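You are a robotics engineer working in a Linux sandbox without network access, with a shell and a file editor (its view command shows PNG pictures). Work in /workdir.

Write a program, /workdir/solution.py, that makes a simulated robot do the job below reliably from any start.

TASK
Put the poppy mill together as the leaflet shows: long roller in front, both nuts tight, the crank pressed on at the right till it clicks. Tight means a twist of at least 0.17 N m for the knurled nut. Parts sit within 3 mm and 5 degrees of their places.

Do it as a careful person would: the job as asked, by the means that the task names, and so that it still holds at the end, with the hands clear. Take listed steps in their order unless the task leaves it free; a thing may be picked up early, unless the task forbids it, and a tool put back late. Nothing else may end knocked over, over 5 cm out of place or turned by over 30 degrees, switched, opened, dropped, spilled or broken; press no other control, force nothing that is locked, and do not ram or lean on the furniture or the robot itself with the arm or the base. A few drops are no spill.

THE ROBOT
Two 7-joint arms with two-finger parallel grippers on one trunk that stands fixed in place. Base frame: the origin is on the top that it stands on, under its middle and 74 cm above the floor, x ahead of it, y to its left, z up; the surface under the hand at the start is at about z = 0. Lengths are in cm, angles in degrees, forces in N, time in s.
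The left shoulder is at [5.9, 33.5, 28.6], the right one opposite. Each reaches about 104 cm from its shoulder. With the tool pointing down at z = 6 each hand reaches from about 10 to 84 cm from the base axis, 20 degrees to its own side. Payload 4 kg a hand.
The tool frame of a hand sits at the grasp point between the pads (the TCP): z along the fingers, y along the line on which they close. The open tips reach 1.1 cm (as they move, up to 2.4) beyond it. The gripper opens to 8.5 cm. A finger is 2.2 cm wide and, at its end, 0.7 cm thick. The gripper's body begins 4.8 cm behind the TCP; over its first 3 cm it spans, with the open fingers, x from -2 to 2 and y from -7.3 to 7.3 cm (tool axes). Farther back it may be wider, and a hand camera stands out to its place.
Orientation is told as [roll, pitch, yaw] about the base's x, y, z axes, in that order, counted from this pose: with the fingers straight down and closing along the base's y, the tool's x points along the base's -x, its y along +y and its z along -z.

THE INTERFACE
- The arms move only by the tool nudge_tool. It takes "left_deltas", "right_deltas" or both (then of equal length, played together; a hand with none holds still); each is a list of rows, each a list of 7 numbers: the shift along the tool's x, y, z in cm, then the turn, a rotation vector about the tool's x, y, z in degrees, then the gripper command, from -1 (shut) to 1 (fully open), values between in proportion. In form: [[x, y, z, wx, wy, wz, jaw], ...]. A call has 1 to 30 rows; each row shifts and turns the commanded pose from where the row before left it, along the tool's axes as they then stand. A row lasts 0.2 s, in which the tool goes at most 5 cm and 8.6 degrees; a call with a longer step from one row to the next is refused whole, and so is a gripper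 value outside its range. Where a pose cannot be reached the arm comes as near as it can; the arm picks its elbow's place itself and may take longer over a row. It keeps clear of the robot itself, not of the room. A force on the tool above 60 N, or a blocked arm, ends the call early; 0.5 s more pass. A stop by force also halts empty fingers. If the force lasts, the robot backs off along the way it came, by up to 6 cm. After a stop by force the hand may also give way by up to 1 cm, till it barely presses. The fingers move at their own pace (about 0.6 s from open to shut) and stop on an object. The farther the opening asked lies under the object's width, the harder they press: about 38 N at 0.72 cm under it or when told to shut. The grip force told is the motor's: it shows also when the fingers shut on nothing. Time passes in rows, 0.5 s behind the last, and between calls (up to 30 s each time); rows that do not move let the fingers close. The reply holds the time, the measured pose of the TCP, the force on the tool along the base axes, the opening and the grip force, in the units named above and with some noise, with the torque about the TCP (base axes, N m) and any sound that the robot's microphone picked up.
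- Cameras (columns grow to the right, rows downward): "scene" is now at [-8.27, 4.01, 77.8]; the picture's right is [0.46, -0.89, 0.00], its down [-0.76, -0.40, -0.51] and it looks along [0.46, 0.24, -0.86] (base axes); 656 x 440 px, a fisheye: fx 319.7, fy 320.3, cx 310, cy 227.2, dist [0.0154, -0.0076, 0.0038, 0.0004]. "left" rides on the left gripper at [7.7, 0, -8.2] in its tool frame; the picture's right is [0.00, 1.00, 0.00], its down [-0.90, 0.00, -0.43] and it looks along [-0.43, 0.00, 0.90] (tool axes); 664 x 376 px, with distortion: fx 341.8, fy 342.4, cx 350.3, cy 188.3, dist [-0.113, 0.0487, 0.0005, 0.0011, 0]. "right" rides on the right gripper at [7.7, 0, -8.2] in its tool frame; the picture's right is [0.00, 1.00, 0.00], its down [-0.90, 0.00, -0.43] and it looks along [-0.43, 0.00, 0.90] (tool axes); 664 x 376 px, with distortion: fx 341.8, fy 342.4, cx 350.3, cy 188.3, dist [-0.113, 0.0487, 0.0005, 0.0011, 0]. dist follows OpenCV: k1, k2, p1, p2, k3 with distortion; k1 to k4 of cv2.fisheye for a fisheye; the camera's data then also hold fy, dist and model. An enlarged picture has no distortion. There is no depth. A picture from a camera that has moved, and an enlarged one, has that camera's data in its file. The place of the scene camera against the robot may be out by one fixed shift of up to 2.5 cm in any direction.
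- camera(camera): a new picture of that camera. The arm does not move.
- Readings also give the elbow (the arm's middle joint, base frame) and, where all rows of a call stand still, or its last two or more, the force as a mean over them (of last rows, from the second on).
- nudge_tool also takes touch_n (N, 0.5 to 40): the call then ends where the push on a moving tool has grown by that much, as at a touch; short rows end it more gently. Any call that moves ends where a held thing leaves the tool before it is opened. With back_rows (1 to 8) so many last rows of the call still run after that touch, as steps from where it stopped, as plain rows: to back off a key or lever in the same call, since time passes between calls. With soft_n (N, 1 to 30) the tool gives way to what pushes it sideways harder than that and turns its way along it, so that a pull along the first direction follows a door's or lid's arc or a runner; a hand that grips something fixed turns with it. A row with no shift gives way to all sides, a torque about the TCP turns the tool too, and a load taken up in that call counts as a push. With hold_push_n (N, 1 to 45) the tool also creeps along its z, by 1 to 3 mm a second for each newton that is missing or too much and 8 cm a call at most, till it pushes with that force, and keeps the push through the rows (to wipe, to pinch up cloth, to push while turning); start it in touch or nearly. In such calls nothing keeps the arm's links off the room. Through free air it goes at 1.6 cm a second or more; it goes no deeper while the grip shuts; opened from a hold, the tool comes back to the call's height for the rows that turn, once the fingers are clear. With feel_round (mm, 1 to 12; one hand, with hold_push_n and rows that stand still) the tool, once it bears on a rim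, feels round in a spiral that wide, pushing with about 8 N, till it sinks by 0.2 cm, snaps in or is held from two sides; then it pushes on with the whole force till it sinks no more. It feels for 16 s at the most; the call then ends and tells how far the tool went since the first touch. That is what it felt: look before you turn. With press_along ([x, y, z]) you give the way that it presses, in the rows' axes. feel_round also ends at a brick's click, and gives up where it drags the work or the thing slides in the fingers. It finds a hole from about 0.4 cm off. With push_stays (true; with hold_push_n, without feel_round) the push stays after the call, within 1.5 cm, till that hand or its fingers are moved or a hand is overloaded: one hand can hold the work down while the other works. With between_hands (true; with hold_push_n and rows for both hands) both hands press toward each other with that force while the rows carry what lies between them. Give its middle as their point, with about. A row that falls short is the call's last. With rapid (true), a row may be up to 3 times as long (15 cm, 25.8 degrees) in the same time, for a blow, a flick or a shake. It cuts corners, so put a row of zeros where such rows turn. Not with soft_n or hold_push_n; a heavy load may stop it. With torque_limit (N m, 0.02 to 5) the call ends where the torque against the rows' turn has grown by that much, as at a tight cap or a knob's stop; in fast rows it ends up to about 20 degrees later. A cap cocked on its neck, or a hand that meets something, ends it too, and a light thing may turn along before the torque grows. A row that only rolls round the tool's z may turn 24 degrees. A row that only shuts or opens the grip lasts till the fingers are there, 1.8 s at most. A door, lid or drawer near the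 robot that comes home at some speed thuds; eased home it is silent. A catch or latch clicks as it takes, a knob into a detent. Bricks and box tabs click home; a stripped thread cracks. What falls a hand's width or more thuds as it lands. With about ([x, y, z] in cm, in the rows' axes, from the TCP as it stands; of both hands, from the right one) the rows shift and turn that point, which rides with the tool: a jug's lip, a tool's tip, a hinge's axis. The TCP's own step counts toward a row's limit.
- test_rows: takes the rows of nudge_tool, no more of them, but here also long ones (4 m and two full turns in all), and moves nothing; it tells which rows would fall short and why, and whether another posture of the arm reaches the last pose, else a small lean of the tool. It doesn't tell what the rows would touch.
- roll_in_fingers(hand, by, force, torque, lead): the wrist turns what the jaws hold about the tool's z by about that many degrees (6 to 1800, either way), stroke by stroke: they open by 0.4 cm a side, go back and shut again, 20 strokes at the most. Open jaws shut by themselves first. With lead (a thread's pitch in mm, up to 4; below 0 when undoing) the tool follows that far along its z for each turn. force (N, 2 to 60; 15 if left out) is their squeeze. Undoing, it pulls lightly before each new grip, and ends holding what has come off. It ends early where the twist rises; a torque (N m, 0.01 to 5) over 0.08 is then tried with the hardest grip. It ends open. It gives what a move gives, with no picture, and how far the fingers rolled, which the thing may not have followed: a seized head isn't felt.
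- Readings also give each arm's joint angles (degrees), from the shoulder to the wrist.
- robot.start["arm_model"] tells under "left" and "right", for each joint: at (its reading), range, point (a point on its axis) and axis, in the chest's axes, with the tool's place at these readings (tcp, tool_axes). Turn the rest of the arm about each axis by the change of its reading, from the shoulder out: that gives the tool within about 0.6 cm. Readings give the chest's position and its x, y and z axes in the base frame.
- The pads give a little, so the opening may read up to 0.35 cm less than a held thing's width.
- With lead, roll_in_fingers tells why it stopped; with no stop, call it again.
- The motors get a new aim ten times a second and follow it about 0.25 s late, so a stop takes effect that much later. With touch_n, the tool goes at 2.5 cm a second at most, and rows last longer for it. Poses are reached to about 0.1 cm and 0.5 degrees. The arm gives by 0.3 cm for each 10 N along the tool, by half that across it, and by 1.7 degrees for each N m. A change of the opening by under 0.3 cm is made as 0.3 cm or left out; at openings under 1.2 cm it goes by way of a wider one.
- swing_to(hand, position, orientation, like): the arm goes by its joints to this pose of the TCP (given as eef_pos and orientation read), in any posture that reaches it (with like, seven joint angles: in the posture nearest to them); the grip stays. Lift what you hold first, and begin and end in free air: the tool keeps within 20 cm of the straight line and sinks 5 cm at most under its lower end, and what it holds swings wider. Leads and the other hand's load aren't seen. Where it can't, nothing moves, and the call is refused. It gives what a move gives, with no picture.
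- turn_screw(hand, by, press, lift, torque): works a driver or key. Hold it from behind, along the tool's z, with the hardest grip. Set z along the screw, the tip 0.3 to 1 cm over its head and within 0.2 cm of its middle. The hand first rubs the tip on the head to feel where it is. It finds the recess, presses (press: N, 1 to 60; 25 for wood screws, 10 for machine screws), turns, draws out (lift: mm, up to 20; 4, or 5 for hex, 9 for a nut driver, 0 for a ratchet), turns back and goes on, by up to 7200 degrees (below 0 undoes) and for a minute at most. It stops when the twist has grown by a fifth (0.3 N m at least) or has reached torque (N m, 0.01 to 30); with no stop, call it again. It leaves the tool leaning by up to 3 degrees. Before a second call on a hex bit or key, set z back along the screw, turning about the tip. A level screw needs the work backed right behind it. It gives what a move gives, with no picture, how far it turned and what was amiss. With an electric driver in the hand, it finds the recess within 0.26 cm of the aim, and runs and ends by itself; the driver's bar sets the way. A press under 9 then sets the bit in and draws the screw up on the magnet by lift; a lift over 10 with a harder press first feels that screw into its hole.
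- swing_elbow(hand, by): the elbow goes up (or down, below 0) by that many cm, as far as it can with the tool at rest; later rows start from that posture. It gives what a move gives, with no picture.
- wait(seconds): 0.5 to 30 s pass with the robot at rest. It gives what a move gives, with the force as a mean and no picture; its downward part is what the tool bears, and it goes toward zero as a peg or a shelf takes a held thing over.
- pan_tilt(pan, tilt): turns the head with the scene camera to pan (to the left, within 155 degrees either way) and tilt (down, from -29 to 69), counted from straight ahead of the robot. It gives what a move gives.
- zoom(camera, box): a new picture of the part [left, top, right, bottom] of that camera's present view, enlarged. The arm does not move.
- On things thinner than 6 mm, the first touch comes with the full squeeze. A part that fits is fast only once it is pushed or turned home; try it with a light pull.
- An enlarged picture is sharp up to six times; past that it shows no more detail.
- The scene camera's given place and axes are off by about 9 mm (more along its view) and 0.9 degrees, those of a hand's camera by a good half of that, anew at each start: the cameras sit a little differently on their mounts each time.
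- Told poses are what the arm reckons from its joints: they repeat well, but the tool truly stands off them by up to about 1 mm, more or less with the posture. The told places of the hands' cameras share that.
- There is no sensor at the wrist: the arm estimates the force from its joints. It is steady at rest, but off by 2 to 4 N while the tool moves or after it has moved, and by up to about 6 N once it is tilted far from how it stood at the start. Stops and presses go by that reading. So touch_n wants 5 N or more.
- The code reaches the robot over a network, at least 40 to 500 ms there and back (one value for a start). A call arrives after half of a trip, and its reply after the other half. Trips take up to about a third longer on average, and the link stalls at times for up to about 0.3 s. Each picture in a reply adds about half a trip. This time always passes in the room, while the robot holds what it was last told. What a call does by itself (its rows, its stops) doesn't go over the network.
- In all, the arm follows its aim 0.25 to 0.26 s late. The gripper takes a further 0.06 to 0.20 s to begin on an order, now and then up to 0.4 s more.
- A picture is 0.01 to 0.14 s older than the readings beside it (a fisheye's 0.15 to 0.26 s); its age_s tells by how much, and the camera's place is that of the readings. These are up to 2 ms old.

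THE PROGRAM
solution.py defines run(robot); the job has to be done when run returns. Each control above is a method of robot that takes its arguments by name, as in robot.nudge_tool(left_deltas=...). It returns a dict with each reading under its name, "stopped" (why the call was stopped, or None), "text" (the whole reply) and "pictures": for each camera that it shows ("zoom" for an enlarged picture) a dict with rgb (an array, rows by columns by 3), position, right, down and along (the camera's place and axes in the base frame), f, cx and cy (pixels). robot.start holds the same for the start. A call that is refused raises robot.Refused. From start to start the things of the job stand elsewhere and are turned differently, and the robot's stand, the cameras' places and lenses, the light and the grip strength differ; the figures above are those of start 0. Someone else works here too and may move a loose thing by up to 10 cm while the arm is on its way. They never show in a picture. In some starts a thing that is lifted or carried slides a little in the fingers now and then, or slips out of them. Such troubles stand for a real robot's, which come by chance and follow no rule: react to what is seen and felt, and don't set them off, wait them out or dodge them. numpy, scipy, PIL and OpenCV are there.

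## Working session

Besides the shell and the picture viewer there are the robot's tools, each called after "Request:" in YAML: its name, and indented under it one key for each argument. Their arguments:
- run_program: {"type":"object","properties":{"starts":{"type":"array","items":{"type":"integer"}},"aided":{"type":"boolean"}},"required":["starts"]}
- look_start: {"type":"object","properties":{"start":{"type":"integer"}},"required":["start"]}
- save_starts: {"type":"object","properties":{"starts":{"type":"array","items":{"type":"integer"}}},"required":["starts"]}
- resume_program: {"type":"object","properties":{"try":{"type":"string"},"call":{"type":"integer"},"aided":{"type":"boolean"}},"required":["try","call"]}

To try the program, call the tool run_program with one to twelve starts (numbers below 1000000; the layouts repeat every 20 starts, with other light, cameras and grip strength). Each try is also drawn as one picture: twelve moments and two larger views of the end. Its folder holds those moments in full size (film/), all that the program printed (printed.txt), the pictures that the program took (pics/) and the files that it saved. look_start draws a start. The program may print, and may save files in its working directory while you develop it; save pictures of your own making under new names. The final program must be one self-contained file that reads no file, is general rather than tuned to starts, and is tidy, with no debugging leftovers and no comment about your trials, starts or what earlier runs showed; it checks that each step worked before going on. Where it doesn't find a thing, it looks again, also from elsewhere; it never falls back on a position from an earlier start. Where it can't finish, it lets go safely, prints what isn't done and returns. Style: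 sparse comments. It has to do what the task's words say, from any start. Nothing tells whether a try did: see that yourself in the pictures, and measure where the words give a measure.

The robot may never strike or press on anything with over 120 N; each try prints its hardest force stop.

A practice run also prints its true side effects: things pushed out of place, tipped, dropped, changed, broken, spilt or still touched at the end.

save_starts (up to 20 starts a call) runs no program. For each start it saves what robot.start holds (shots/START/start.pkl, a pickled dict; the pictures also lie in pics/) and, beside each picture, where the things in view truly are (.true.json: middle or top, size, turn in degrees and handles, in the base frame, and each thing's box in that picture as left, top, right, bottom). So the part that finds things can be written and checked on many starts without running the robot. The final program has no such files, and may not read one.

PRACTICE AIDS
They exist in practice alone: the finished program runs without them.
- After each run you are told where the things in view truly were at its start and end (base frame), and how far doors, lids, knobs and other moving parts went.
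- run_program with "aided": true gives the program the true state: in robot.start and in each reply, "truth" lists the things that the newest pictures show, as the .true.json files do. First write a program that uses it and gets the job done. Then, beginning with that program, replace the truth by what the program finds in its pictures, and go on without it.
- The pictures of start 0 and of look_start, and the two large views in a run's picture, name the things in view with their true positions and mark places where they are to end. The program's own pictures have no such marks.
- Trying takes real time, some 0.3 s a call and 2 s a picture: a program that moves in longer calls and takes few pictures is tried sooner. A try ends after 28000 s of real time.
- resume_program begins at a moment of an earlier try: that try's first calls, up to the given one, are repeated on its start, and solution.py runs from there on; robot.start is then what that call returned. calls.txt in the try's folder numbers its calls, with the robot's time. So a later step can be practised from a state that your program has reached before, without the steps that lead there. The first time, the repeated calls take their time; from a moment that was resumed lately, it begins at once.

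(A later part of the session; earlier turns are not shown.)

```bash
cd /workdir; cat src/a_geom.py src/d_arm.py
```

```text
"""Puts the poppy mill together. Lengths are in cm, angles in degrees, poses are 4 x 4 matrices."""
import collections
import contextlib
import functools
import itertools
import re

import cv2
import numpy as np
from scipy.spatial import ConvexHull, cKDTree
from scipy.spatial.transform import Rotation


# ---------------------------------------------------------------- poses

def pose(shift=(0, 0, 0), turn=(0, 0, 0)):
    T = np.eye(4)
    T[:3, :3] = cv2.Rodrigues(np.radians(np.asarray(turn, float)))[0]
    T[:3, 3] = shift
    return T


def at(x=0.0, y=0.0, z=0.0):
    return pose((x, y, z))


def rot_x(angle):
    return pose(turn=(angle, 0, 0))


def rot_y(angle):
    return pose(turn=(0, angle, 0))


def rot_z(angle):
    return pose(turn=(0, 0, angle))


def inv(T):
    out = np.eye(4)
    out[:3, :3] = T[:3, :3].T
    out[:3, 3] = -T[:3, :3].T @ T[:3, 3]
    return out


def apply(T, points):
    return np.asarray(points, float) @ T[:3, :3].T + T[:3, 3]


def shifted(T, by):
    out = T.copy()
    out[:3, 3] += by
    return out


def turn_of(T):
    return Rotation.from_matrix(T[:3, :3]).as_rotvec(degrees=True)


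def apart(A, B):
    return np.linalg.norm(A[:3, 3] - B[:3, 3]), np.linalg.norm(turn_of(inv(A) @ B))


def unit(v):
    return v / np.maximum(np.linalg.norm(v, axis=-1, keepdims=True), 1e-9)


# ---------------------------------------------------------------- meshes

def rect(x0, x1, y0, y1, z):
    return [(x0, y0, z), (x1, y0, z), (x1, y1, z), (x0, y1, z)]


def loft(rings, colour, place=np.eye(4)):
    return apply(place, np.array(rings, float)), colour


def box(xs, ys, zs, colour):
    return loft([rect(*sorted(xs), *sorted(ys), z) for z in sorted(zs)], colour)


def trunk(profile, colour):
    return loft([rect(-x, x, -y, y, z) for x, y, z in profile], colour)


def lathe(profile, colour, place=np.eye(4), n=24):
    a = np.arange(n) * 2 * np.pi / n
    grow = 2 / (1 + np.cos(np.pi / n))
    return loft([np.c_[grow * r * np.cos(a), grow * r * np.sin(a), np.full(n, z)] for r, z in profile], colour, place)


def prism(outline, ys, colour):
    """An outline in x and z, counterclockwise, drawn out along y."""
    return loft([[(x, y, z) for x, z in outline] for y in sorted(ys, reverse=True)], colour)


class Shape:
    def __init__(self, solids):
        verts, faces, colours, base = [], [], [], 0
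        for rings, colour in solids:
            k, n = rings.shape[:2]
            ids = base + np.arange(k * n).reshape(k, n)
            new = [ids[0, ::-1], ids[-1]]
            new += [np.array([ids[i, j], ids[i, (j + 1) % n], ids[i + 1, (j + 1) % n], ids[i + 1, j]])
                    for i in range(k - 1) for j in range(n)]
            verts.append(rings.reshape(-1, 3))
            faces += new
            colours += [colour] * len(new)
            base += k * n
        self.verts = V = np.vstack(verts)
        self.colours = np.array(colours)
        self.tris = np.array([(f[0], f[i], f[i + 1]) for f in faces for i in range(1, len(f) - 1)])
        self.owner = np.repeat(np.arange(len(faces)), [len(f) - 2 for f in faces])
        span = np.cross(V[self.tris[:, 1]] - V[self.tris[:, 0]], V[self.tris[:, 2]] - V[self.tris[:, 0]])
        total = np.zeros((len(faces), 3))
        np.add.at(total, self.owner, span)
        self.normals = unit(total)
        self.offsets = np.sum(self.normals * V[[f[0] for f in faces]], 1)
        self.areas = np.sum(span * self.normals[self.owner], 1) / 2
        sides = {(f[i - 1], f[i]): k for k, f in enumerate(faces) for i in range(len(f))}
        self.edges = np.array([(a, b, k, sides[b, a]) for (a, b), k in sides.items() if a < b])
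        self.sharp = np.sum(self.normals[self.edges[:, 2]] * self.normals[self.edges[:, 3]], 1) < 0.8
        self.middle = (V.min(0) + V.max(0)) / 2
        self.radius = np.linalg.norm(V - self.middle, axis=1).max()
        self.skins = {}

    def outline(self, eye, step):
        """Evenly spread spots on the edges that face the eye: vertex, vertex, share."""
        front = self.normals @ eye > self.offsets
        a, b, left, right = self.edges.T
        seen = (front[left] != front[right]) | (self.sharp & front[left])
        a, b = a[seen], b[seen]
        length = np.linalg.norm(self.verts[b] - self.verts[a], axis=1)
        ends = np.cumsum(length)
        spots = np.arange(step / 2, ends[-1], step)
        k = np.searchsorted(ends, spots)
        return a[k], b[k], 1 - (ends[k] - spots) / length[k]

    def hides(self, eye, points, slack=0.06):
        out = np.zeros(len(points), bool)
        rays = points - eye
        reach = np.linalg.norm(rays, axis=1)
        near = np.linalg.norm(np.cross(rays, self.middle - eye), axis=1) < self.radius * reach
        front = (self.normals @ eye > self.offsets)[self.owner]
        if not near.any() or not front.any():
            return out
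        rays = (rays[near] * (1 - slack / reach[near])[:, None]).astype(np.float32)
        a, b, c = (self.verts[self.tris[front, i]] - eye for i in range(3))
        sign = np.sign(self.areas[front])
        face = self.owner[front]
        hit = rays @ self.normals[face].T.astype(np.float32) < self.offsets[face] - self.normals[face] @ eye
        for p, q in ((a, b), (b, c), (c, a)):
            hit &= rays @ (np.cross(p, q) * sign[:, None]).T.astype(np.float32) < 0
        out[near] = hit @ sign > 0.5
        return out

    def skin(self, step):
        """Points spread over the surface, and the face of each."""
        if step not in self.skins:
            ends = np.cumsum(np.abs(self.areas))
            k = np.searchsorted(ends, np.arange(step ** 2 / 2, ends[-1], step ** 2))
            k = k[self.areas[k] > 0]
            w = np.arange(len(k))[:, None] * [0.7548777, 0.5698403] % 1
            w = np.where(w.sum(1, keepdims=True) > 1, 1 - w, w)
            a, b, c = (self.verts[self.tris[k, i]] for i in range(3))
            self.skins[step] = a + (b - a) * w[:, :1] + (c - a) * w[:, 1:], self.owner[k]
        return self.skins[step]

    def corners(self):
        return self.verts[ConvexHull(self.verts).vertices]

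    def cloud(self):
        step = max(0.5, self.radius / 20)
        ends = self.verts[self.edges[self.sharp, :2]]
        rims = [np.linspace(a, b, int(np.linalg.norm(b - a) / (0.6 * step)) + 1, endpoint=False) for a, b in ends]
        return np.vstack([self.skin(step)[0], self.verts] + rims)


# ---------------------------------------------------------------- the arms

DOWN = rot_y(180)
SHUT = 0.0


class Trouble(Exception):
    """A step didn't go as it should."""


def dot(a, b):
    return np.sum(a * b, -1)


def angle_about(axis, a, b):
    return np.degrees(np.arctan2(dot(np.cross(a, b), axis), dot(a, b)))


def tilt_of(T):
    return np.degrees(np.arccos(np.clip(-T[..., 2, 2], -1, 1)))


def pointing(start, end):
    return pose(start, Rotation.align_vectors(end - start, Z)[0].as_rotvec(degrees=True))


def line(A, B, step=2.0, turn=6.0):
    """Poses on the straight way from A to B, without A."""
    distance, angle = apart(A, B)
    n = int(max(distance / step, angle / turn)) + 1
    shift, spin = (B[:3, 3] - A[:3, 3]) / n, turn_of(inv(A) @ B) / n
    return [shifted(A @ pose(turn=spin * k), shift * k) for k in range(1, n + 1)]


class Arm:
    def __init__(self, robot, side):
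        self.robot, self.side = robot, side
        joints = robot.start["arm_model"][side]["point"]
        self.shoulder = np.array([joints[0][0], joints[0][1], joints[1][2]]) + robot.start["chest position"]
        self.outward = np.sign(self.shoulder[1])
        self.read(robot.start)
        self.asked, self.held, self.hold, self.way_out = self.opening, None, None, []
        self.parked, self.slipped, self.failed = False, False, []
        self.camera = Camera(side, [0.5] * 3 + [0.5] * 3)
        self.lens = robot.start["pictures"][side]
        self.mount = inv(self.T) @ told_pose(self.lens)

    def read(self, reply):
        value = {key: np.array(reply[f"{self.side}_{key}"], float)
                 for key in ("eef_pos", "orientation", "opening", "elbow", "joint angles")}
        self.T = at(*value["eef_pos"])
        self.T[:3, :3] = Rotation.from_euler("xyz", value["orientation"], degrees=True).as_matrix() @ DOWN[:3, :3]
        self.opening, self.elbow, self.joints = float(value["opening"]), value["elbow"], value["joint angles"]
        return reply

    def links(self, wrist, tool):
        """With the elbow up: its place, the wrist's axis, and how far the joints are from their limits."""
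        span = wrist - self.shoulder
        reach, out = np.linalg.norm(span, axis=-1), unit(span)
        across = unit(np.cross(Z, out))
        foot = ((UPPER_ARM ** 2 - FOREARM ** 2 + reach ** 2) / (2 * reach))[..., None]
        elbow = self.shoulder + out * foot + np.cross(out, across) * np.sqrt(np.maximum(UPPER_ARM ** 2 - foot ** 2, 0))
        fore = unit(wrist - elbow)
        hinge = unit(np.cross(fore, tool))
        bend = np.degrees(np.arccos(np.clip(dot(fore, tool), -1, 1)))
        lean = np.degrees(np.arcsin(np.clip(dot(elbow - self.shoulder, np.cross(across, Z)) / UPPER_ARM, -1, 1)))
        play = [3 * (reach - 25.5), 4 * (72.5 - reach), 3 * (lean - 5), 114 - bend, bend - 8, 150 - np.abs(angle_about(fore, across, hinge))]
        return elbow, hinge, np.min(play, axis=0)

    def posture(self, T):
        """Elbow, wrist, the hand's roll and the play left to the joints' limits, for one pose or many."""
        tool = T[..., :3, 2]
        wrist = T[..., :3, 3] - WRIST * tool
        elbow, hinge, play = self.links(wrist, tool)
        roll = angle_about(tool, hinge, T[..., :3, 1]) % 360
        return elbow, wrist, roll, np.minimum(play, 160 - np.abs(roll - 180))

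    def settings(self, T):
        """The wrist's bearing, distance and height from the shoulder, the tool's direction, the hand's roll."""
        _, wrist, roll, _ = self.posture(T)
        x, y, _ = wrist - self.shoulder
        return np.r_[np.arctan2(y, x), np.hypot(x, y), wrist[2], T[:3, 2], roll]

    def pose_for(self, settings):
        s = np.asarray(settings, float)
        wrist = np.stack([self.shoulder[0] + s[..., 1] * np.cos(s[..., 0]),
                          self.shoulder[1] + s[..., 1] * np.sin(s[..., 0]), s[..., 2]], -1)
        tool, roll = unit(s[..., 3:6]), np.radians(s[..., 6:])
        hinge = self.links(wrist, tool)[1]
        y = hinge * np.cos(roll) + np.cross(tool, hinge) * np.sin(roll)
        T = np.zeros(s.shape[:-1] + (4, 4))
        T[..., :3, :] = np.stack([np.cross(y, tool), y, tool, wrist + WRIST * tool], -1)
        T[..., 3, 3] = 1
        return T

    def sweep(self, A, B, step=3.5, turn=7.5):
        """Poses from A to B round the shoulder, so that the last joint keeps off its stop."""
        a, b = self.settings(A), self.settings(B)
        fine = self.pose_for(np.linspace(a, b, 100))
        moved = np.linalg.norm(np.diff(fine[:, :3, 3], axis=0), axis=1)
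        turned = np.degrees(np.arccos(np.clip((np.sum(fine[:-1, :3, :3] * fine[1:, :3, :3], (1, 2)) - 1) / 2, -1, 1)))
        effort = np.r_[0, np.cumsum(np.maximum(moved / step, turned / turn) + 1e-9)]
        marks = np.linspace(0, effort[-1], int(effort[-1]) + 2)[1:]
        return list(self.pose_for(a + np.interp(marks, effort, np.linspace(0, 1, 100))[:, None] * (b - a)))

    def solids(self):
        wrist = self.T[:3, 3] - WRIST * self.T[:3, 2]
        return [(UPPER_ARM_SHAPE, pointing(self.shoulder, self.elbow)), (FOREARM_SHAPE, pointing(self.elbow, wrist)),
                (hand_shape(round(self.opening, 1)), self.T)]

    def rows(self, path):
        jaw = float(np.clip(self.asked / 4.26 - 1, -1, 1))
        steps = [inv(A) @ B for A, B in zip([self.T] + path, path)]
        return [[*map(float, D[:3, 3]), *map(float, turn_of(D)), jaw] for D in steps]

    def can_follow(self, path):
        keep = np.unique(np.linspace(-1, len(path) - 1, 30).astype(int)[1:].clip(0))
        try:
            reply = self.robot.test_rows(**{f"{self.side}_deltas": self.rows([path[k] for k in keep])})
        except self.robot.Refused:
            return False
        return not any("fall short" in key for key in reply)

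    def nudge(self, path, **options):
        self.parked = False
        reply = self.read(self.robot.nudge_tool(**{f"{self.side}_deltas": self.rows(path)}, **options))
        if self.held and ("left the tool" in (reply["stopped"] or "") or self.opening < 0.03):
            self.slipped = True
            raise Trouble(f"the {self.held} slipped out of the fingers")
        return reply

    def follow(self, path):
        for part in np.array_split(np.arange(len(path)), len(path) // 30 + 1):
            goal, reply = path[part[-1]], self.nudge([path[k] for k in part])
            if not reply["stopped"] and 0.7 < apart(self.T, goal)[0] < 3:
                reply = self.nudge(line(self.T, goal))
            distance, angle = apart(self.T, goal)
            if reply["stopped"] or distance > 1 or angle > 4:
                raise Trouble(f"the {self.side} arm was held up: {reply['stopped'] or 'out of reach'}")

    def straighten(self):
        """With the hand high up and pointing down, brings the arm to the posture that the plans reckon with."""
        bearing, *_, roll = self.settings(self.T)
        like = np.array([-self.outward * np.degrees(bearing), 10, 0, 72, 0, 98, self.outward * (roll - 180)])
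        if np.abs(like - self.joints).max() > 35:
            orientation = Rotation.from_matrix((self.T @ inv(DOWN))[:3, :3]).as_euler("xyz", degrees=True)
            self.read(self.robot.swing_to(hand=self.side, position=self.T[:3, 3].tolist(),
                                          orientation=orientation.tolist(), like=like.tolist()))

    def unwind(self):
        """Turns the last joint back from its stop."""
        back = self.outward * (np.clip(self.joints[6], -70, 70) - self.joints[6])
        if abs(back) > 20:
            self.follow([self.T @ rot_z(turn) for turn in np.linspace(0, back, int(abs(back) / 20) + 2)[1:]])

    def raise_elbow(self):
        """Brings the elbow back up if it has strayed; tells whether it had."""
        strayed = np.linalg.norm(self.elbow - self.posture(self.T)[0]) > 9
        if strayed:
            with contextlib.suppress(self.robot.Refused):
                self.read(self.robot.swing_elbow(hand=self.side, by=20.0))
        return strayed

    def go(self, T, step=2.0):
        self.follow(line(self.T, T, step))

    def feel(self, T, force=8.0, step=0.4):
        """Goes toward T till it touches something; tells how far short of T it stopped."""
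        distance = apart(self.T, T)[0]
        way = unit(T[:3, 3] - self.T[:3, 3])
        self.nudge(line(self.T, T, max(step, distance / 29)), touch_n=force)
        return float(way @ (T[:3, 3] - self.T[:3, 3]))

    def press(self, way, forces):
        """Presses ever harder till something clicks, then eases off; tells whether it did."""
        def push(force, rows):
            return self.nudge([self.T] * rows, hold_push_n=force, press_along=(way @ self.T[:3, :3]).tolist())

        clicked = any(sound in ("snap", "click") for force in forces for sound in re.findall(r"\w+", push(force, 12).get("heard", "")))
        push(6, 8)
        return clicked

    def roll(self, by, torque):
        """Screws on what is between the fingers; tells whether the twist reached the torque."""
        reply = self.read(self.robot.roll_in_fingers(hand=self.side, by=float(by), torque=torque, lead=10 * PITCH))
        self.asked = self.opening
        self.unwind()
        return "torque asked" in (reply["stopped"] or "")

    def set_jaws(self, opening):
        self.asked = opening
        self.nudge([self.T])

    def picture(self, points=None):
        """An enlarged picture that takes in the points, or else all that the hand's camera sees."""
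        lens = self.lens
        size = np.array(lens["rgb"].shape[1::-1])
        low, high = np.zeros(2), size
        if points is not None:
            q = apply(inv(self.T @ self.mount @ self.camera.fix.T), points)
            rays = np.c_[np.clip(q[:, :2] / np.maximum(q[:, 2:], 1), -1.2, 1.2), np.ones(len(q))]
            matrix = np.array([[lens["f"], 0, lens["cx"]], [0, lens["fy"], lens["cy"]], [0, 0, 1]])
            uv = cv2.projectPoints(rays, np.zeros(3), np.zeros(3), matrix, np.array(lens["dist"], float))[0][:, 0]
            uv = np.clip(uv, 0, size)
            half = size * np.clip(np.max(np.ptp(uv, axis=0) / size), 0.25, 1) / 2
            middle = np.clip((uv.min(0) + uv.max(0)) / 2, half, size - half)
            low, high = middle - half, middle + half
        shot = self.robot.zoom(camera=self.side, box=[int(round(v)) for v in (*low, *high)])["pictures"]["zoom"]
        self.T = told_pose(shot) @ inv(self.mount)
        return View(shot, self.camera, self.T)


# ---------------------------------------------------------------- keeping clear

FAR = 3.0


def box_gap(points, boxes):
    q = np.c_[points[:, 0], np.abs(points[:, 1]), points[:, 2]]
    low, high = boxes[:, ::2], boxes[:, 1::2]
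    q = q[np.all((q > low.min(0) - FAR) & (q < high.max(0) + FAR), axis=1)][:, None].astype(np.float32)
    if not len(q):
        return FAR
    out = np.maximum(np.maximum(low.astype(np.float32) - q, q - high.astype(np.float32)), 0)
    return min(FAR, float(np.sqrt(np.min(np.einsum("ijk,ijk->ij", out, out)))))


class Room:
    """Things, and planes such as the table and the wall, that an arm has to keep clear of."""

    def __init__(self, things, planes):
        self.points = np.vstack([apply(T, shape.cloud) for shape, T in things] + [[0, 0, -99]])
        self.tree, self.planes = cKDTree(self.points), np.array(planes, float).reshape(-1, 4)

    def plane_gap(self, points):
        return np.min(points @ self.planes[:, :3].T + self.planes[:, 3], initial=99)

    def gap(self, points, radius=0.0):
        points = np.reshape(points, (-1, 3))
        near = self.tree.query(points, distance_upper_bound=FAR + radius)[0].min()
        return min(FAR, near - radius, self.plane_gap(points) - radius)

    def hand_gap(self, T, opening):
        corners = apply(T, hand_shape(round(opening, 1)).corners)
        return min(self.plane_gap(corners), box_gap(apply(inv(T), self.points), hand_boxes(opening)))

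    def arm_gap(self, arm, T):
        elbow, wrist, _, _ = arm.posture(T)
        joints = np.vstack([np.linspace(elbow, wrist, 7), wrist + 6 * T[:3, 2]])
        return self.gap(joints, 6.0)

    def whole_gap(self, arm, T):
        gaps = [self.hand_gap(T, max(arm.opening, arm.asked)), self.arm_gap(arm, T)]
        if arm.held:
            gaps.append(self.gap(apply(T @ arm.hold, PARTS[arm.held].shape.cloud[::3])))
        return min(gaps)


def detours(arm, A, B):
    """Ways from A to B as lists of legs, the plain ones first."""
    yield [arm.sweep(A, B)]
    ends = []
    for back, height in itertools.product((0, 8), range(12, 50, 6)):
        a, b = (shifted(T, Z * max(0, height - T[2, 3])) for T in (A @ at(z=-back), B @ at(z=-back)))
        ends.append((a, b))
        yield [line(A, a, 3), arm.sweep(a, b), line(b, B, 3)]
    random = np.random.default_rng(1)
    for _ in range(300):
        a, b = (ends[random.integers(len(ends))][k] if random.random() < 0.7 else T for k, T in enumerate((A, B)))
        mean = (arm.settings(a) + arm.settings(b)) / 2
        via = arm.pose_for([mean[0] + random.normal(0, 0.4), random.uniform(32, 58), random.uniform(42, 72),
                            *random.normal(-Z, 0.2), np.clip(mean[6] + random.normal(0, 40), 40, 320)])
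        yield [line(A, a, 3), arm.sweep(a, via), arm.sweep(via, b), line(b, B, 3)]


def routes(arm, goal, room):
    ends = [(T, 0.6 * room.whole_gap(arm, T) - 0.05, min(0, arm.posture(T)[3] - 1)) for T in (arm.T, goal)]
    for legs in detours(arm, arm.T, goal):
        legs = [leg for leg, A in zip(legs, [arm.T] + [leg[-1] for leg in legs]) if max(apart(A, leg[-1])) > 0.01]
        path = sum(legs, [])
        if path and arm.posture(np.array(path))[3].min() < min(play for _, _, play in ends):
            continue
        needs = [min([2.2] + [gap + 0.15 * np.linalg.norm(T[:2, 3] - E[:2, 3]) + 0.02 * abs(T[2, 3] - E[2, 3])
                              for E, gap, _ in ends]) for T in path]
        order = sorted(range(len(path)), key=lambda k: k * 0.618 % 1)
        if all(room.whole_gap(arm, path[k]) >= needs[k] for k in order):
            yield legs


def route(arm, goal, room):
    options = itertools.islice(routes(arm, goal, room), 8)
    return next((legs for legs in options if not legs or arm.can_follow(sum(legs, []))), None)
```

```bash
cd /workdir; cat src/e_bench.py
```

```text
# ---------------------------------------------------------------- knowing where things are

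GRID = np.stack(np.meshgrid(np.arange(-10, 100, 2.0), np.arange(-74, 75, 2.0), [0.0]), -1).reshape(-1, 3)
TABLE = (0, 0, 1, 0)
FIXTURES = ["body", "leaflet", "rest"]
PLAIN, SURE, HINT = 0.64, 0.48, 0.2
FINE = (0.3, 0.15, 0.07, 0.04)
KNOWN, ROUGHLY, TUMBLED = (0.07, 0.07, 0.04, 0.05, 0.05, 0.15), (1, 1, 1, 0.01, 0.01, 8), (1.5, 1.5, 1.5, 15, 15, 15)


def around(name, T, margin):
    shape = PARTS[name].shape
    return (apply(T, shape.verts)[:, None] + margin * np.r_[np.eye(3), -np.eye(3)]).reshape(-1, 3)


def middle_of(name, T):
    return apply(T, PARTS[name].shape.middle)


def stub_score(looks, T, rollers):
    """How well the views show the long end of an axle on a roller with this pose."""
    barrels = [(PARTS["short roller"].shape, P) for P in rollers]
    return sum(match(view, AXLE_STUB, T, hiders + barrels).score for view, hiders in looks)


class Bench:
    def __init__(self, robot):
        self.robot = robot
        self.arms = [Arm(robot, side) for side in ("left", "right")]
        self.head = Camera("scene", [1.5] * 3 + [0.7] * 3)
        self.trunk = Shape(POST + [solid for arm in self.arms for solid in column(*arm.shoulder[:2])])
        self.places, self.hints, self.leads, self.fitted, self.walls = {}, {}, {}, [], []
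        self.handled, self.trusted, self.lain = set(), set(), collections.defaultdict(list)
        self.random = np.random.default_rng(0)
        self.outline, self.bare, self.seen = np.array([[1, 0, -100.0]]), np.zeros(len(GRID), bool), np.zeros(len(GRID), bool)

    def things(self, *skip):
        return [(PARTS[n].shape, T) for n, T in self.places.items() if n not in skip] + [(self.trunk, np.eye(4))]

    def room(self, arm, *skip):
        others = [solid for other in self.arms if arm and other is not arm for solid in other.solids()]
        return Room(self.things(*skip) + others, [TABLE] + self.walls)

    def hiders(self, arm, *skip):
        held = [(PARTS[arm.held].shape, arm.T @ arm.hold)] if arm.held and arm.held not in skip else []
        between_pads = max(arm.opening - 0.25, 0) if arm.held else arm.opening
        return self.things(*skip) + held + [(hand_shape(round(between_pads, 1), 6), arm.T)]

    def inside(self, points):
        """How far the points lie inside the table's edge."""
        return -np.max(points[:, :2] @ self.outline[:, :2].T + self.outline[:, 2], axis=1)

    def on_table(self, points):
        x, y, _ = np.abs(apply(inv(self.places.get("leaflet", at(-99))), points)).T
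        return (self.inside(points) > 0.5) & ((x > 10) | (y > 21))

    # moving about

    def travel(self, arm, goal):
        legs = route(arm, goal, self.room(arm))
        if legs is None and arm.raise_elbow():
            legs = route(arm, goal, self.room(arm))
        if legs is None:
            arm.failed.append(goal)
            return False
        for leg in legs:
            arm.follow(leg)
        return True

    def park(self, arm):
        roll = np.clip(arm.posture(arm.T)[2], 70, 290)
        for bearing in (45, 32, 20, 5, -10):
            T = arm.pose_for([np.radians(arm.outward * bearing), 38, 72, *-Z, roll])
            if not arm.parked and self.inside(T[None, :3, 3])[0] > 8 and self.travel(arm, T):
                arm.straighten()
                arm.parked = True

    def reach(self, arm, goal):
        for other in self.arms:
            if other is not arm:
                self.park(other)
        return self.travel(arm, goal)

    def move(self, arm, goal):
        if not self.reach(arm, goal):
            raise Trouble(f"the {arm.side} arm finds no clear way")

    def rise(self, arm):
        """Lifts a hand out of the head's sight and rolls it away from its stop."""
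        tool = arm.T[:3, 2]
        roll = angle_about(tool, np.cross(arm.T[:3, 3] - WRIST * tool - arm.elbow, tool), arm.T[:3, 1])
        path = line(arm.T, arm.pose_for([arm.settings(arm.T)[0], 39, 78, *-Z, 70 if roll > 0 else 290]), 4)
        arm.asked = 8.5
        if arm.can_follow(path):
            arm.follow(path)
            arm.straighten()

    def look_at(self, point, distance, arms, roll=None, unlike=()):
        """Brings a hand's camera to where it sees the point; tells which arm, if any."""
        options, room = [], self.room(None)
        for arm, lean, yaw in itertools.product(arms, (0, 20, -20, 40, -40), range(0, 360, 15)):
            lens = rot_z(yaw) @ rot_y(lean) @ DOWN @ arm.mount
            lens[:3, 3] = point - distance * lens[:3, 2]
            T = lens @ inv(arm.mount)
            _, _, its_roll, play = arm.posture(T)
            turn = abs(its_roll - roll) / 30 if roll else abs(its_roll - arm.posture(arm.T)[2]) / 150 + self.random.random()
            if play > 5 and all(lens[:3, 2] @ view.T[:3, 2] < 0.8 for view in unlike):
                options.append((abs(lean) / 20 + turn + 10 / play + apart(arm.T, T)[0] / 50, arm, T, lens[:3, 3]))
        tried = 0
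        for _, arm, T, eye in sorted(options, key=lambda option: option[0]):
            near = point + 3 * unit(eye - point)
            blocked = any(shape.hides(apply(inv(P), eye), apply(inv(P), [near]))[0]
                          for shape, P in self.things() if np.linalg.norm(apply(P, shape.middle) - point) > 2)
            if not blocked and room.whole_gap(arm, T) > 2.5:
                if self.reach(arm, T):
                    return arm
                tried += 1
                if tried == 4:
                    break
        return None

    def look_round(self, point, times, *skip):
        looks = []
        for _ in range(times):
            arm = self.look_at(point, 28, self.arms, unlike=[view for view, _ in looks])
            if arm:
                looks.append((arm.picture(), self.hiders(arm, *skip)))
        return looks

    # finding things

    def head_view(self):
        raw = self.robot.camera(camera="scene")["pictures"]["scene"]
        height, width = raw["rgb"].shape[:2]
        zooms = []
        for down, right in itertools.product((-0.3, 0.13), (-0.5, 0.5, 0)):
            middle = np.array([raw["cx"], raw["cy"]]) + raw["f"] * np.array([right * (0.83 + 0.4 * down), down])
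            half = raw["f"] * (0.31 + 0.15 * down)
            corners = np.clip([*(middle - half), *(middle + half)], 0, [width, height] * 2)
            zooms.append(self.robot.zoom(camera="scene", box=[int(v) for v in corners])["pictures"]["zoom"])
        return View(mosaic(raw, zooms), self.head)

    def note_table(self, view, others):
        uv = view.project(GRID)
        green = lookup(cv2.erode(view.chance("table"), np.ones((7, 7))), uv[None])[0] > 150
        visible = view.sees(GRID + 0.5 * Z, others)
        self.bare[visible] = green[visible]
        self.seen |= visible
        if view.camera is self.head and (green & visible).sum() > 50:
            self.outline = ConvexHull(GRID[green & visible, :2]).equations

    def note_wall(self):
        """The wall stands at the table's edge behind the mill."""
        corners = cv2.boxPoints(cv2.minAreaRect(GRID[self.inside(GRID) > -0.1, :2].astype(np.float32)))
        middles = (corners + np.roll(corners, 1, axis=0)) / 2
        normals = unit(middles - corners.mean(0))
        k = np.argmax(normals @ self.places["body"][:2, 0])
        self.walls = [(*-normals[k], 0, normals[k] @ middles[k])]

    def spot(self, view, name, others, spread=ON_TABLE):
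        """Looks all over the head's picture for a thing that lies as it usually does."""
        kind = PARTS[name]
        score, T = find(view, kind, kind.lies[:kind.usual], self.on_table, others, spread)
        if score > (HINT if name == "leaflet" else SURE if name in FIXTURES or "roller" in name else PLAIN):
            self.places[name] = T
        elif score > HINT:
            self.hints[name] = middle_of(name, T)
        return name in self.places

    def survey(self):
        self.places = {}
        for camera in [self.head] + [arm.camera for arm in self.arms]:
            camera.fix.T = np.eye(4)
        for arm in self.arms:
            self.rise(arm)
        for pan, tilt in ((0, 62), (35, 55), (-35, 55), (0, 45)):
            self.robot.pan_tilt(pan=pan, tilt=tilt)
            view, arms = self.head_view(), [solid for arm in self.arms for solid in arm.solids()]
            self.note_table(view, arms)
            if self.spot(view, "body", self.things() + arms, ROUGHLY):
                break
        else:
            raise Trouble("the mill's body is nowhere to be seen")
        self.spot(view, "leaflet", self.things() + arms, ROUGHLY)
        self.note_wall()
        self.align_head(view, arms, self.calibrate_hands())
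        self.hunt()
        if "long roller" in self.places and "short roller" in self.places:
            self.tell_rollers_apart()
        return True

    def calibrate_hands(self):
        """Finds the hands' cameras on their mounts from the body and the pads; tells where the body truly is."""
        shape, body = PARTS["body"].shape, None
        for arm in self.arms:
            terms, pad_terms = [], []
            rolls = (60, 120, 200, 280) if arm.posture(arm.T)[2] < 180 else (300, 240, 160, 80)
            for roll in rolls:
                known = self.places["body"] if body is None else body.T
                if not self.look_at(apply(known, (0, 0, 9)), 27, [arm], roll):
                    continue
                view, hiders = arm.picture(), self.hiders(arm, *self.places)
                if not terms:
                    score, T = find(view, PARTS["body"], [np.eye(4)], lambda p: np.linalg.norm(p - known[:3, 3], axis=1) < 8,
                                    hiders, (1, 1, 1, 1, 1, 8))
                    if score < 0.4:
                        continue
                    guess = Guess(at(*T[:2, 3]) @ rot_z(turn_of(T)[2]), (1, 1, 0.05, 0.01, 0.01, 8))
                    guess.T = T
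                pads, sleeves = pad_shapes(arm.opening)
                terms.append((view, shape, guess, False, hiders))
                pad_terms.append((view, pads, Guess(np.eye(4), np.ones(6)), True, [(sleeves, view.tool)]))
                adjust(terms, [guess, arm.camera.fix], (0.5, 0.25, 0.12))
            if len(terms) < 3:
                raise Trouble(f"the {arm.side} hand's camera doesn't get to see the mill")
            adjust(terms + pad_terms, [guess, arm.camera.fix], (0.1, 0.06, 0.04))
            if min(match(view, shape, guess.T, hiders).score for view, _, _, _, hiders in terms) < 0.45:
                raise Trouble(f"the {arm.side} hand's views of the mill don't agree")
            body = guess
        return at(*body.T[:2, 3]) @ rot_z(turn_of(body.T)[2])

    def align_head(self, view, arms, body):
        """Corrects the head's camera by the body's true place, finds the parts, and corrects it further by them."""
        change = body @ inv(self.places["body"])
        self.head.fix.T = inv(view.told) @ change @ view.T
        self.places = {name: change @ T for name, T in self.places.items()}
        self.note_table(view, arms)
        for name in list(PARTS)[2:]:
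            self.spot(view, name, self.things() + arms, ROUGHLY)
        guesses = {name: Guess(T, ON_TABLE) for name, T in self.places.items()}
        for name, guess in guesses.items():
            guess.prior[2, 3] -= min((guess.T[2, 3] - lie[2, 3] for lie in PARTS[name].lies[:PARTS[name].usual]
                                      if np.allclose(lie[2, :3], guess.T[2, :3], atol=0.1)), key=abs)
        terms = [(view, PARTS[n].shape, guess, False, self.things(n) + arms) for n, guess in guesses.items()]
        adjust(terms, [term[2] for term in terms[1:]] + [self.head.fix], (0.5, 0.3, 0.2, 0.12))
        self.places = {name: guess.T for name, guess in guesses.items()}
        self.seen[:], self.bare[:] = False, False
        self.note_table(view, self.things() + arms)
        self.note_wall()

    def tell_rollers_apart(self):
        """Finds which of the rollers' four ends has the long axle."""
        names = ["long roller", "short roller"]
        poses = [self.places[name] for name in names]
        looks = self.look_round((poses[0] + poses[1])[:3, 3] / 2, 2, *names)
        poses = [settle(looks, PARTS["short roller"].shape, T, ON_TABLE)[3] for T in poses]
        ends = [(k, T @ flip) for k, T in enumerate(poses) for flip in PARTS["short roller"].alike[:2]]
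        k, T = max(ends, key=lambda end: stub_score(looks, end[1], poses))
        self.places.update({"long roller": T, "short roller": poses[1 - k]})

    def unseen_views(self):
        """Takes the hands' cameras to where the head's can't see, the likeliest places first."""
        open_to_view = (~self.seen | ~self.bare) & (self.inside(GRID) > 2) & (GRID[:, 0] > 4)
        for shape, T in self.things():
            open_to_view &= cKDTree(apply(T, shape.cloud[shape.cloud[:, 2] < 27])[:, :2]).query(GRID[:, :2])[0] > 1.5
        worth = open_to_view * np.exp(-np.linalg.norm(GRID - self.places["body"][:3, 3], axis=1) / 25)
        groups = cKDTree(GRID).query_ball_point(GRID, 7)
        for _ in range(16):
            if not worth.any():
                return
            best = np.argmax([worth[group].sum() * (worth[k] > 0) for k, group in enumerate(groups)])
            worth[np.linalg.norm(GRID - GRID[best], axis=1) < 3] = 0
            arm = self.look_at(GRID[best] + Z, 30, self.arms)
            if not arm:
                worth[groups[best]] *= 0.2
                continue
            view = arm.picture()
            worth[view.sees(GRID + Z, self.hiders(arm))] *= 0.05
            self.note_table(view, self.hiders(arm))
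            yield arm, view

    def missing(self):
        return [name for name in PARTS if name not in self.places and name not in FIXTURES]

    def lose(self, name, *poses):
        """Forgets a part's place, and keeps the poses near which it may be."""
        known = [self.places.pop(name)] if name in self.places else []
        self.leads[name] = [*poses, *known]

    def lies_of(self, name):
        kind = PARTS[name]
        return kind.lies if name in self.handled or "roller" in name else kind.lies[:kind.usual]

    def is_known(self, name, T):
        """Whether a like part is known to be in this very place."""
        return any(min(apart(T, P)[0], np.linalg.norm(middle_of(name, T) - middle_of(other, P))) < 1.5
                   for other, P in self.places.items() if PARTS[other].colour == PARTS[name].colour)

    def candidates(self, looks, name, point, fallen):
        """Poses in which the part may lie near the point, fitted to all the views."""
        def reach(p):
            return (np.linalg.norm(p[:, :2] - point[:2], axis=1) < 18) & self.on_table(p)

        def fitted(poses, *leeway):
            fits = (settle(looks, kind.shape, T, *leeway) for T in poses)
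            return [fit for fit in fits if self.on_table(middle_of(name, fit[3])[None])[0] and not self.is_known(name, fit[3])]

        kind = PARTS[name]
        if not fallen:
            starts = [T for (view, hiders), lie in itertools.product(looks, self.lies_of(name))
                      for T in search(view, kind, [lie], reach, hiders, 3)]
            return fitted(starts + self.leads.get(name, []), ON_TABLE)
        things, starts = Room(self.things(), []).tree, list(self.leads.get(name, []))
        for (view, hiders), height in itertools.product(looks, (0.5 * kind.shape.radius, 5, 9.5, 14, 21)):
            def area(p):
                return reach(p) & (things.query(p + height * Z)[0] < kind.shape.radius + 2)

            found = search(view, kind, [shifted(T, height * Z) for T in kind.slants], area, hiders[-1:], 6, 20)
            starts += [settle([(view, hiders[-1:])], kind.shape, T, TUMBLED, 1.5)[3] for T in found]
        fits = sorted(fitted(starts, TUMBLED, 2.5), key=lambda fit: -fit[0])
        return fits + fitted([fit[3] @ S for fit in fits[:4] for S in (np.eye(4), rot_z(180))], TUMBLED)

    def seek(self, name, point, fallen=False):
        """Looks at a place from several sides for a part, and again if it turns up at the pictures' edge."""
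        for _ in range(2):
            looks = self.look_round(point, 3 if name in self.handled else 2)
            fits = self.candidates(looks, name, point, False) if looks else []
            if fallen and looks and not any(score > PLAIN and share > 0.5 for _, score, share, _ in fits):
                fits += self.candidates(looks, name, point, True)
            _, score, share, T = max(fits, key=lambda fit: fit[0], default=(0, 0, 0, None))
            if score < 0.4:
                return False
            before, point = point, middle_of(name, T)
            if np.linalg.norm(point - before) < 4 or share > 0.8 and score > 0.62:
                break
        if score > SURE and share > 0.25:
            if name == "long roller":
                T = max((T, T @ rot_z(180)), key=lambda P: stub_score(looks, P, [P]))
            self.places[name] = T
            self.trusted.add(name)
        return name in self.places

    def hunt(self):
        """Follows up the hints for the parts that have no place, then searches what is hidden from the head."""
        for name in self.missing():
            if name in self.hints:
                self.seek(name, self.hints.pop(name))
            if name not in self.places and self.leads.get(name):
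                point = middle_of(name, self.leads[name][0])
                below = Room(self.things(), []).points
                below = below[(np.linalg.norm(below[:, :2] - point[:2], axis=1) < 2) & (below[:, 2] < point[2]), 2]
                self.seek(name, np.r_[point[:2], np.max(below, initial=0) + 1], name in self.handled)
        views = self.unseen_views()
        while self.missing() and (look := next(views, None)):
            hiders = self.hiders(look[0])
            for name in self.missing():
                score, T = find(look[1], PARTS[name], self.lies_of(name), self.on_table, hiders)
                if score > 0.35:
                    self.seek(name, middle_of(name, T), name in self.handled)

    def find_again(self):
        for arm in self.arms:
            self.park(arm)
        view, arms = self.head_view(), [solid for arm in self.arms for solid in arm.solids()]
        for name, T in list(self.places.items()):
            score, share, _ = match(view, PARTS[name].shape, T, self.things(name) + arms)
            if name not in self.fitted + ["body", "leaflet"] and share > 0.6 and score < 0.3:
                self.lose(name)
        if "rest" not in self.places and not self.spot(view, "rest", self.things() + arms) and "rest" in self.leads:
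            self.places["rest"] = self.leads["rest"][0]
        for name in self.missing():
            score, T = find(view, PARTS[name], self.lies_of(name), self.on_table, self.things() + arms)
            if score > 0.35:
                self.hints[name] = middle_of(name, T)
        self.seen[:] = False
        self.note_table(view, self.things() + arms)
        self.hunt()

    def inspect(self, arm, name):
        """Makes sure of a part's place from close by."""
        T, shape, hiders = self.places[name], PARTS[name].shape, self.hiders(arm, name)
        view = arm.picture(around(name, T, 1.5))
        guess = Guess(T, (1, 1, 0.05, 0.3, 0.3, 8))
        adjust([(view, shape, guess, False, hiders)], [guess], (0.5,) + FINE)
        score, share, _ = match(view, shape, guess.T, hiders)
        as_known = name in self.trusted and apart(T, guess.T)[0] < 0.4
        if score < (0.36 if as_known else 0.52) or share < 0.2:
            self.lose(name)
            raise Trouble(f"the {name} isn't where it was")
        self.places[name] = guess.T
```

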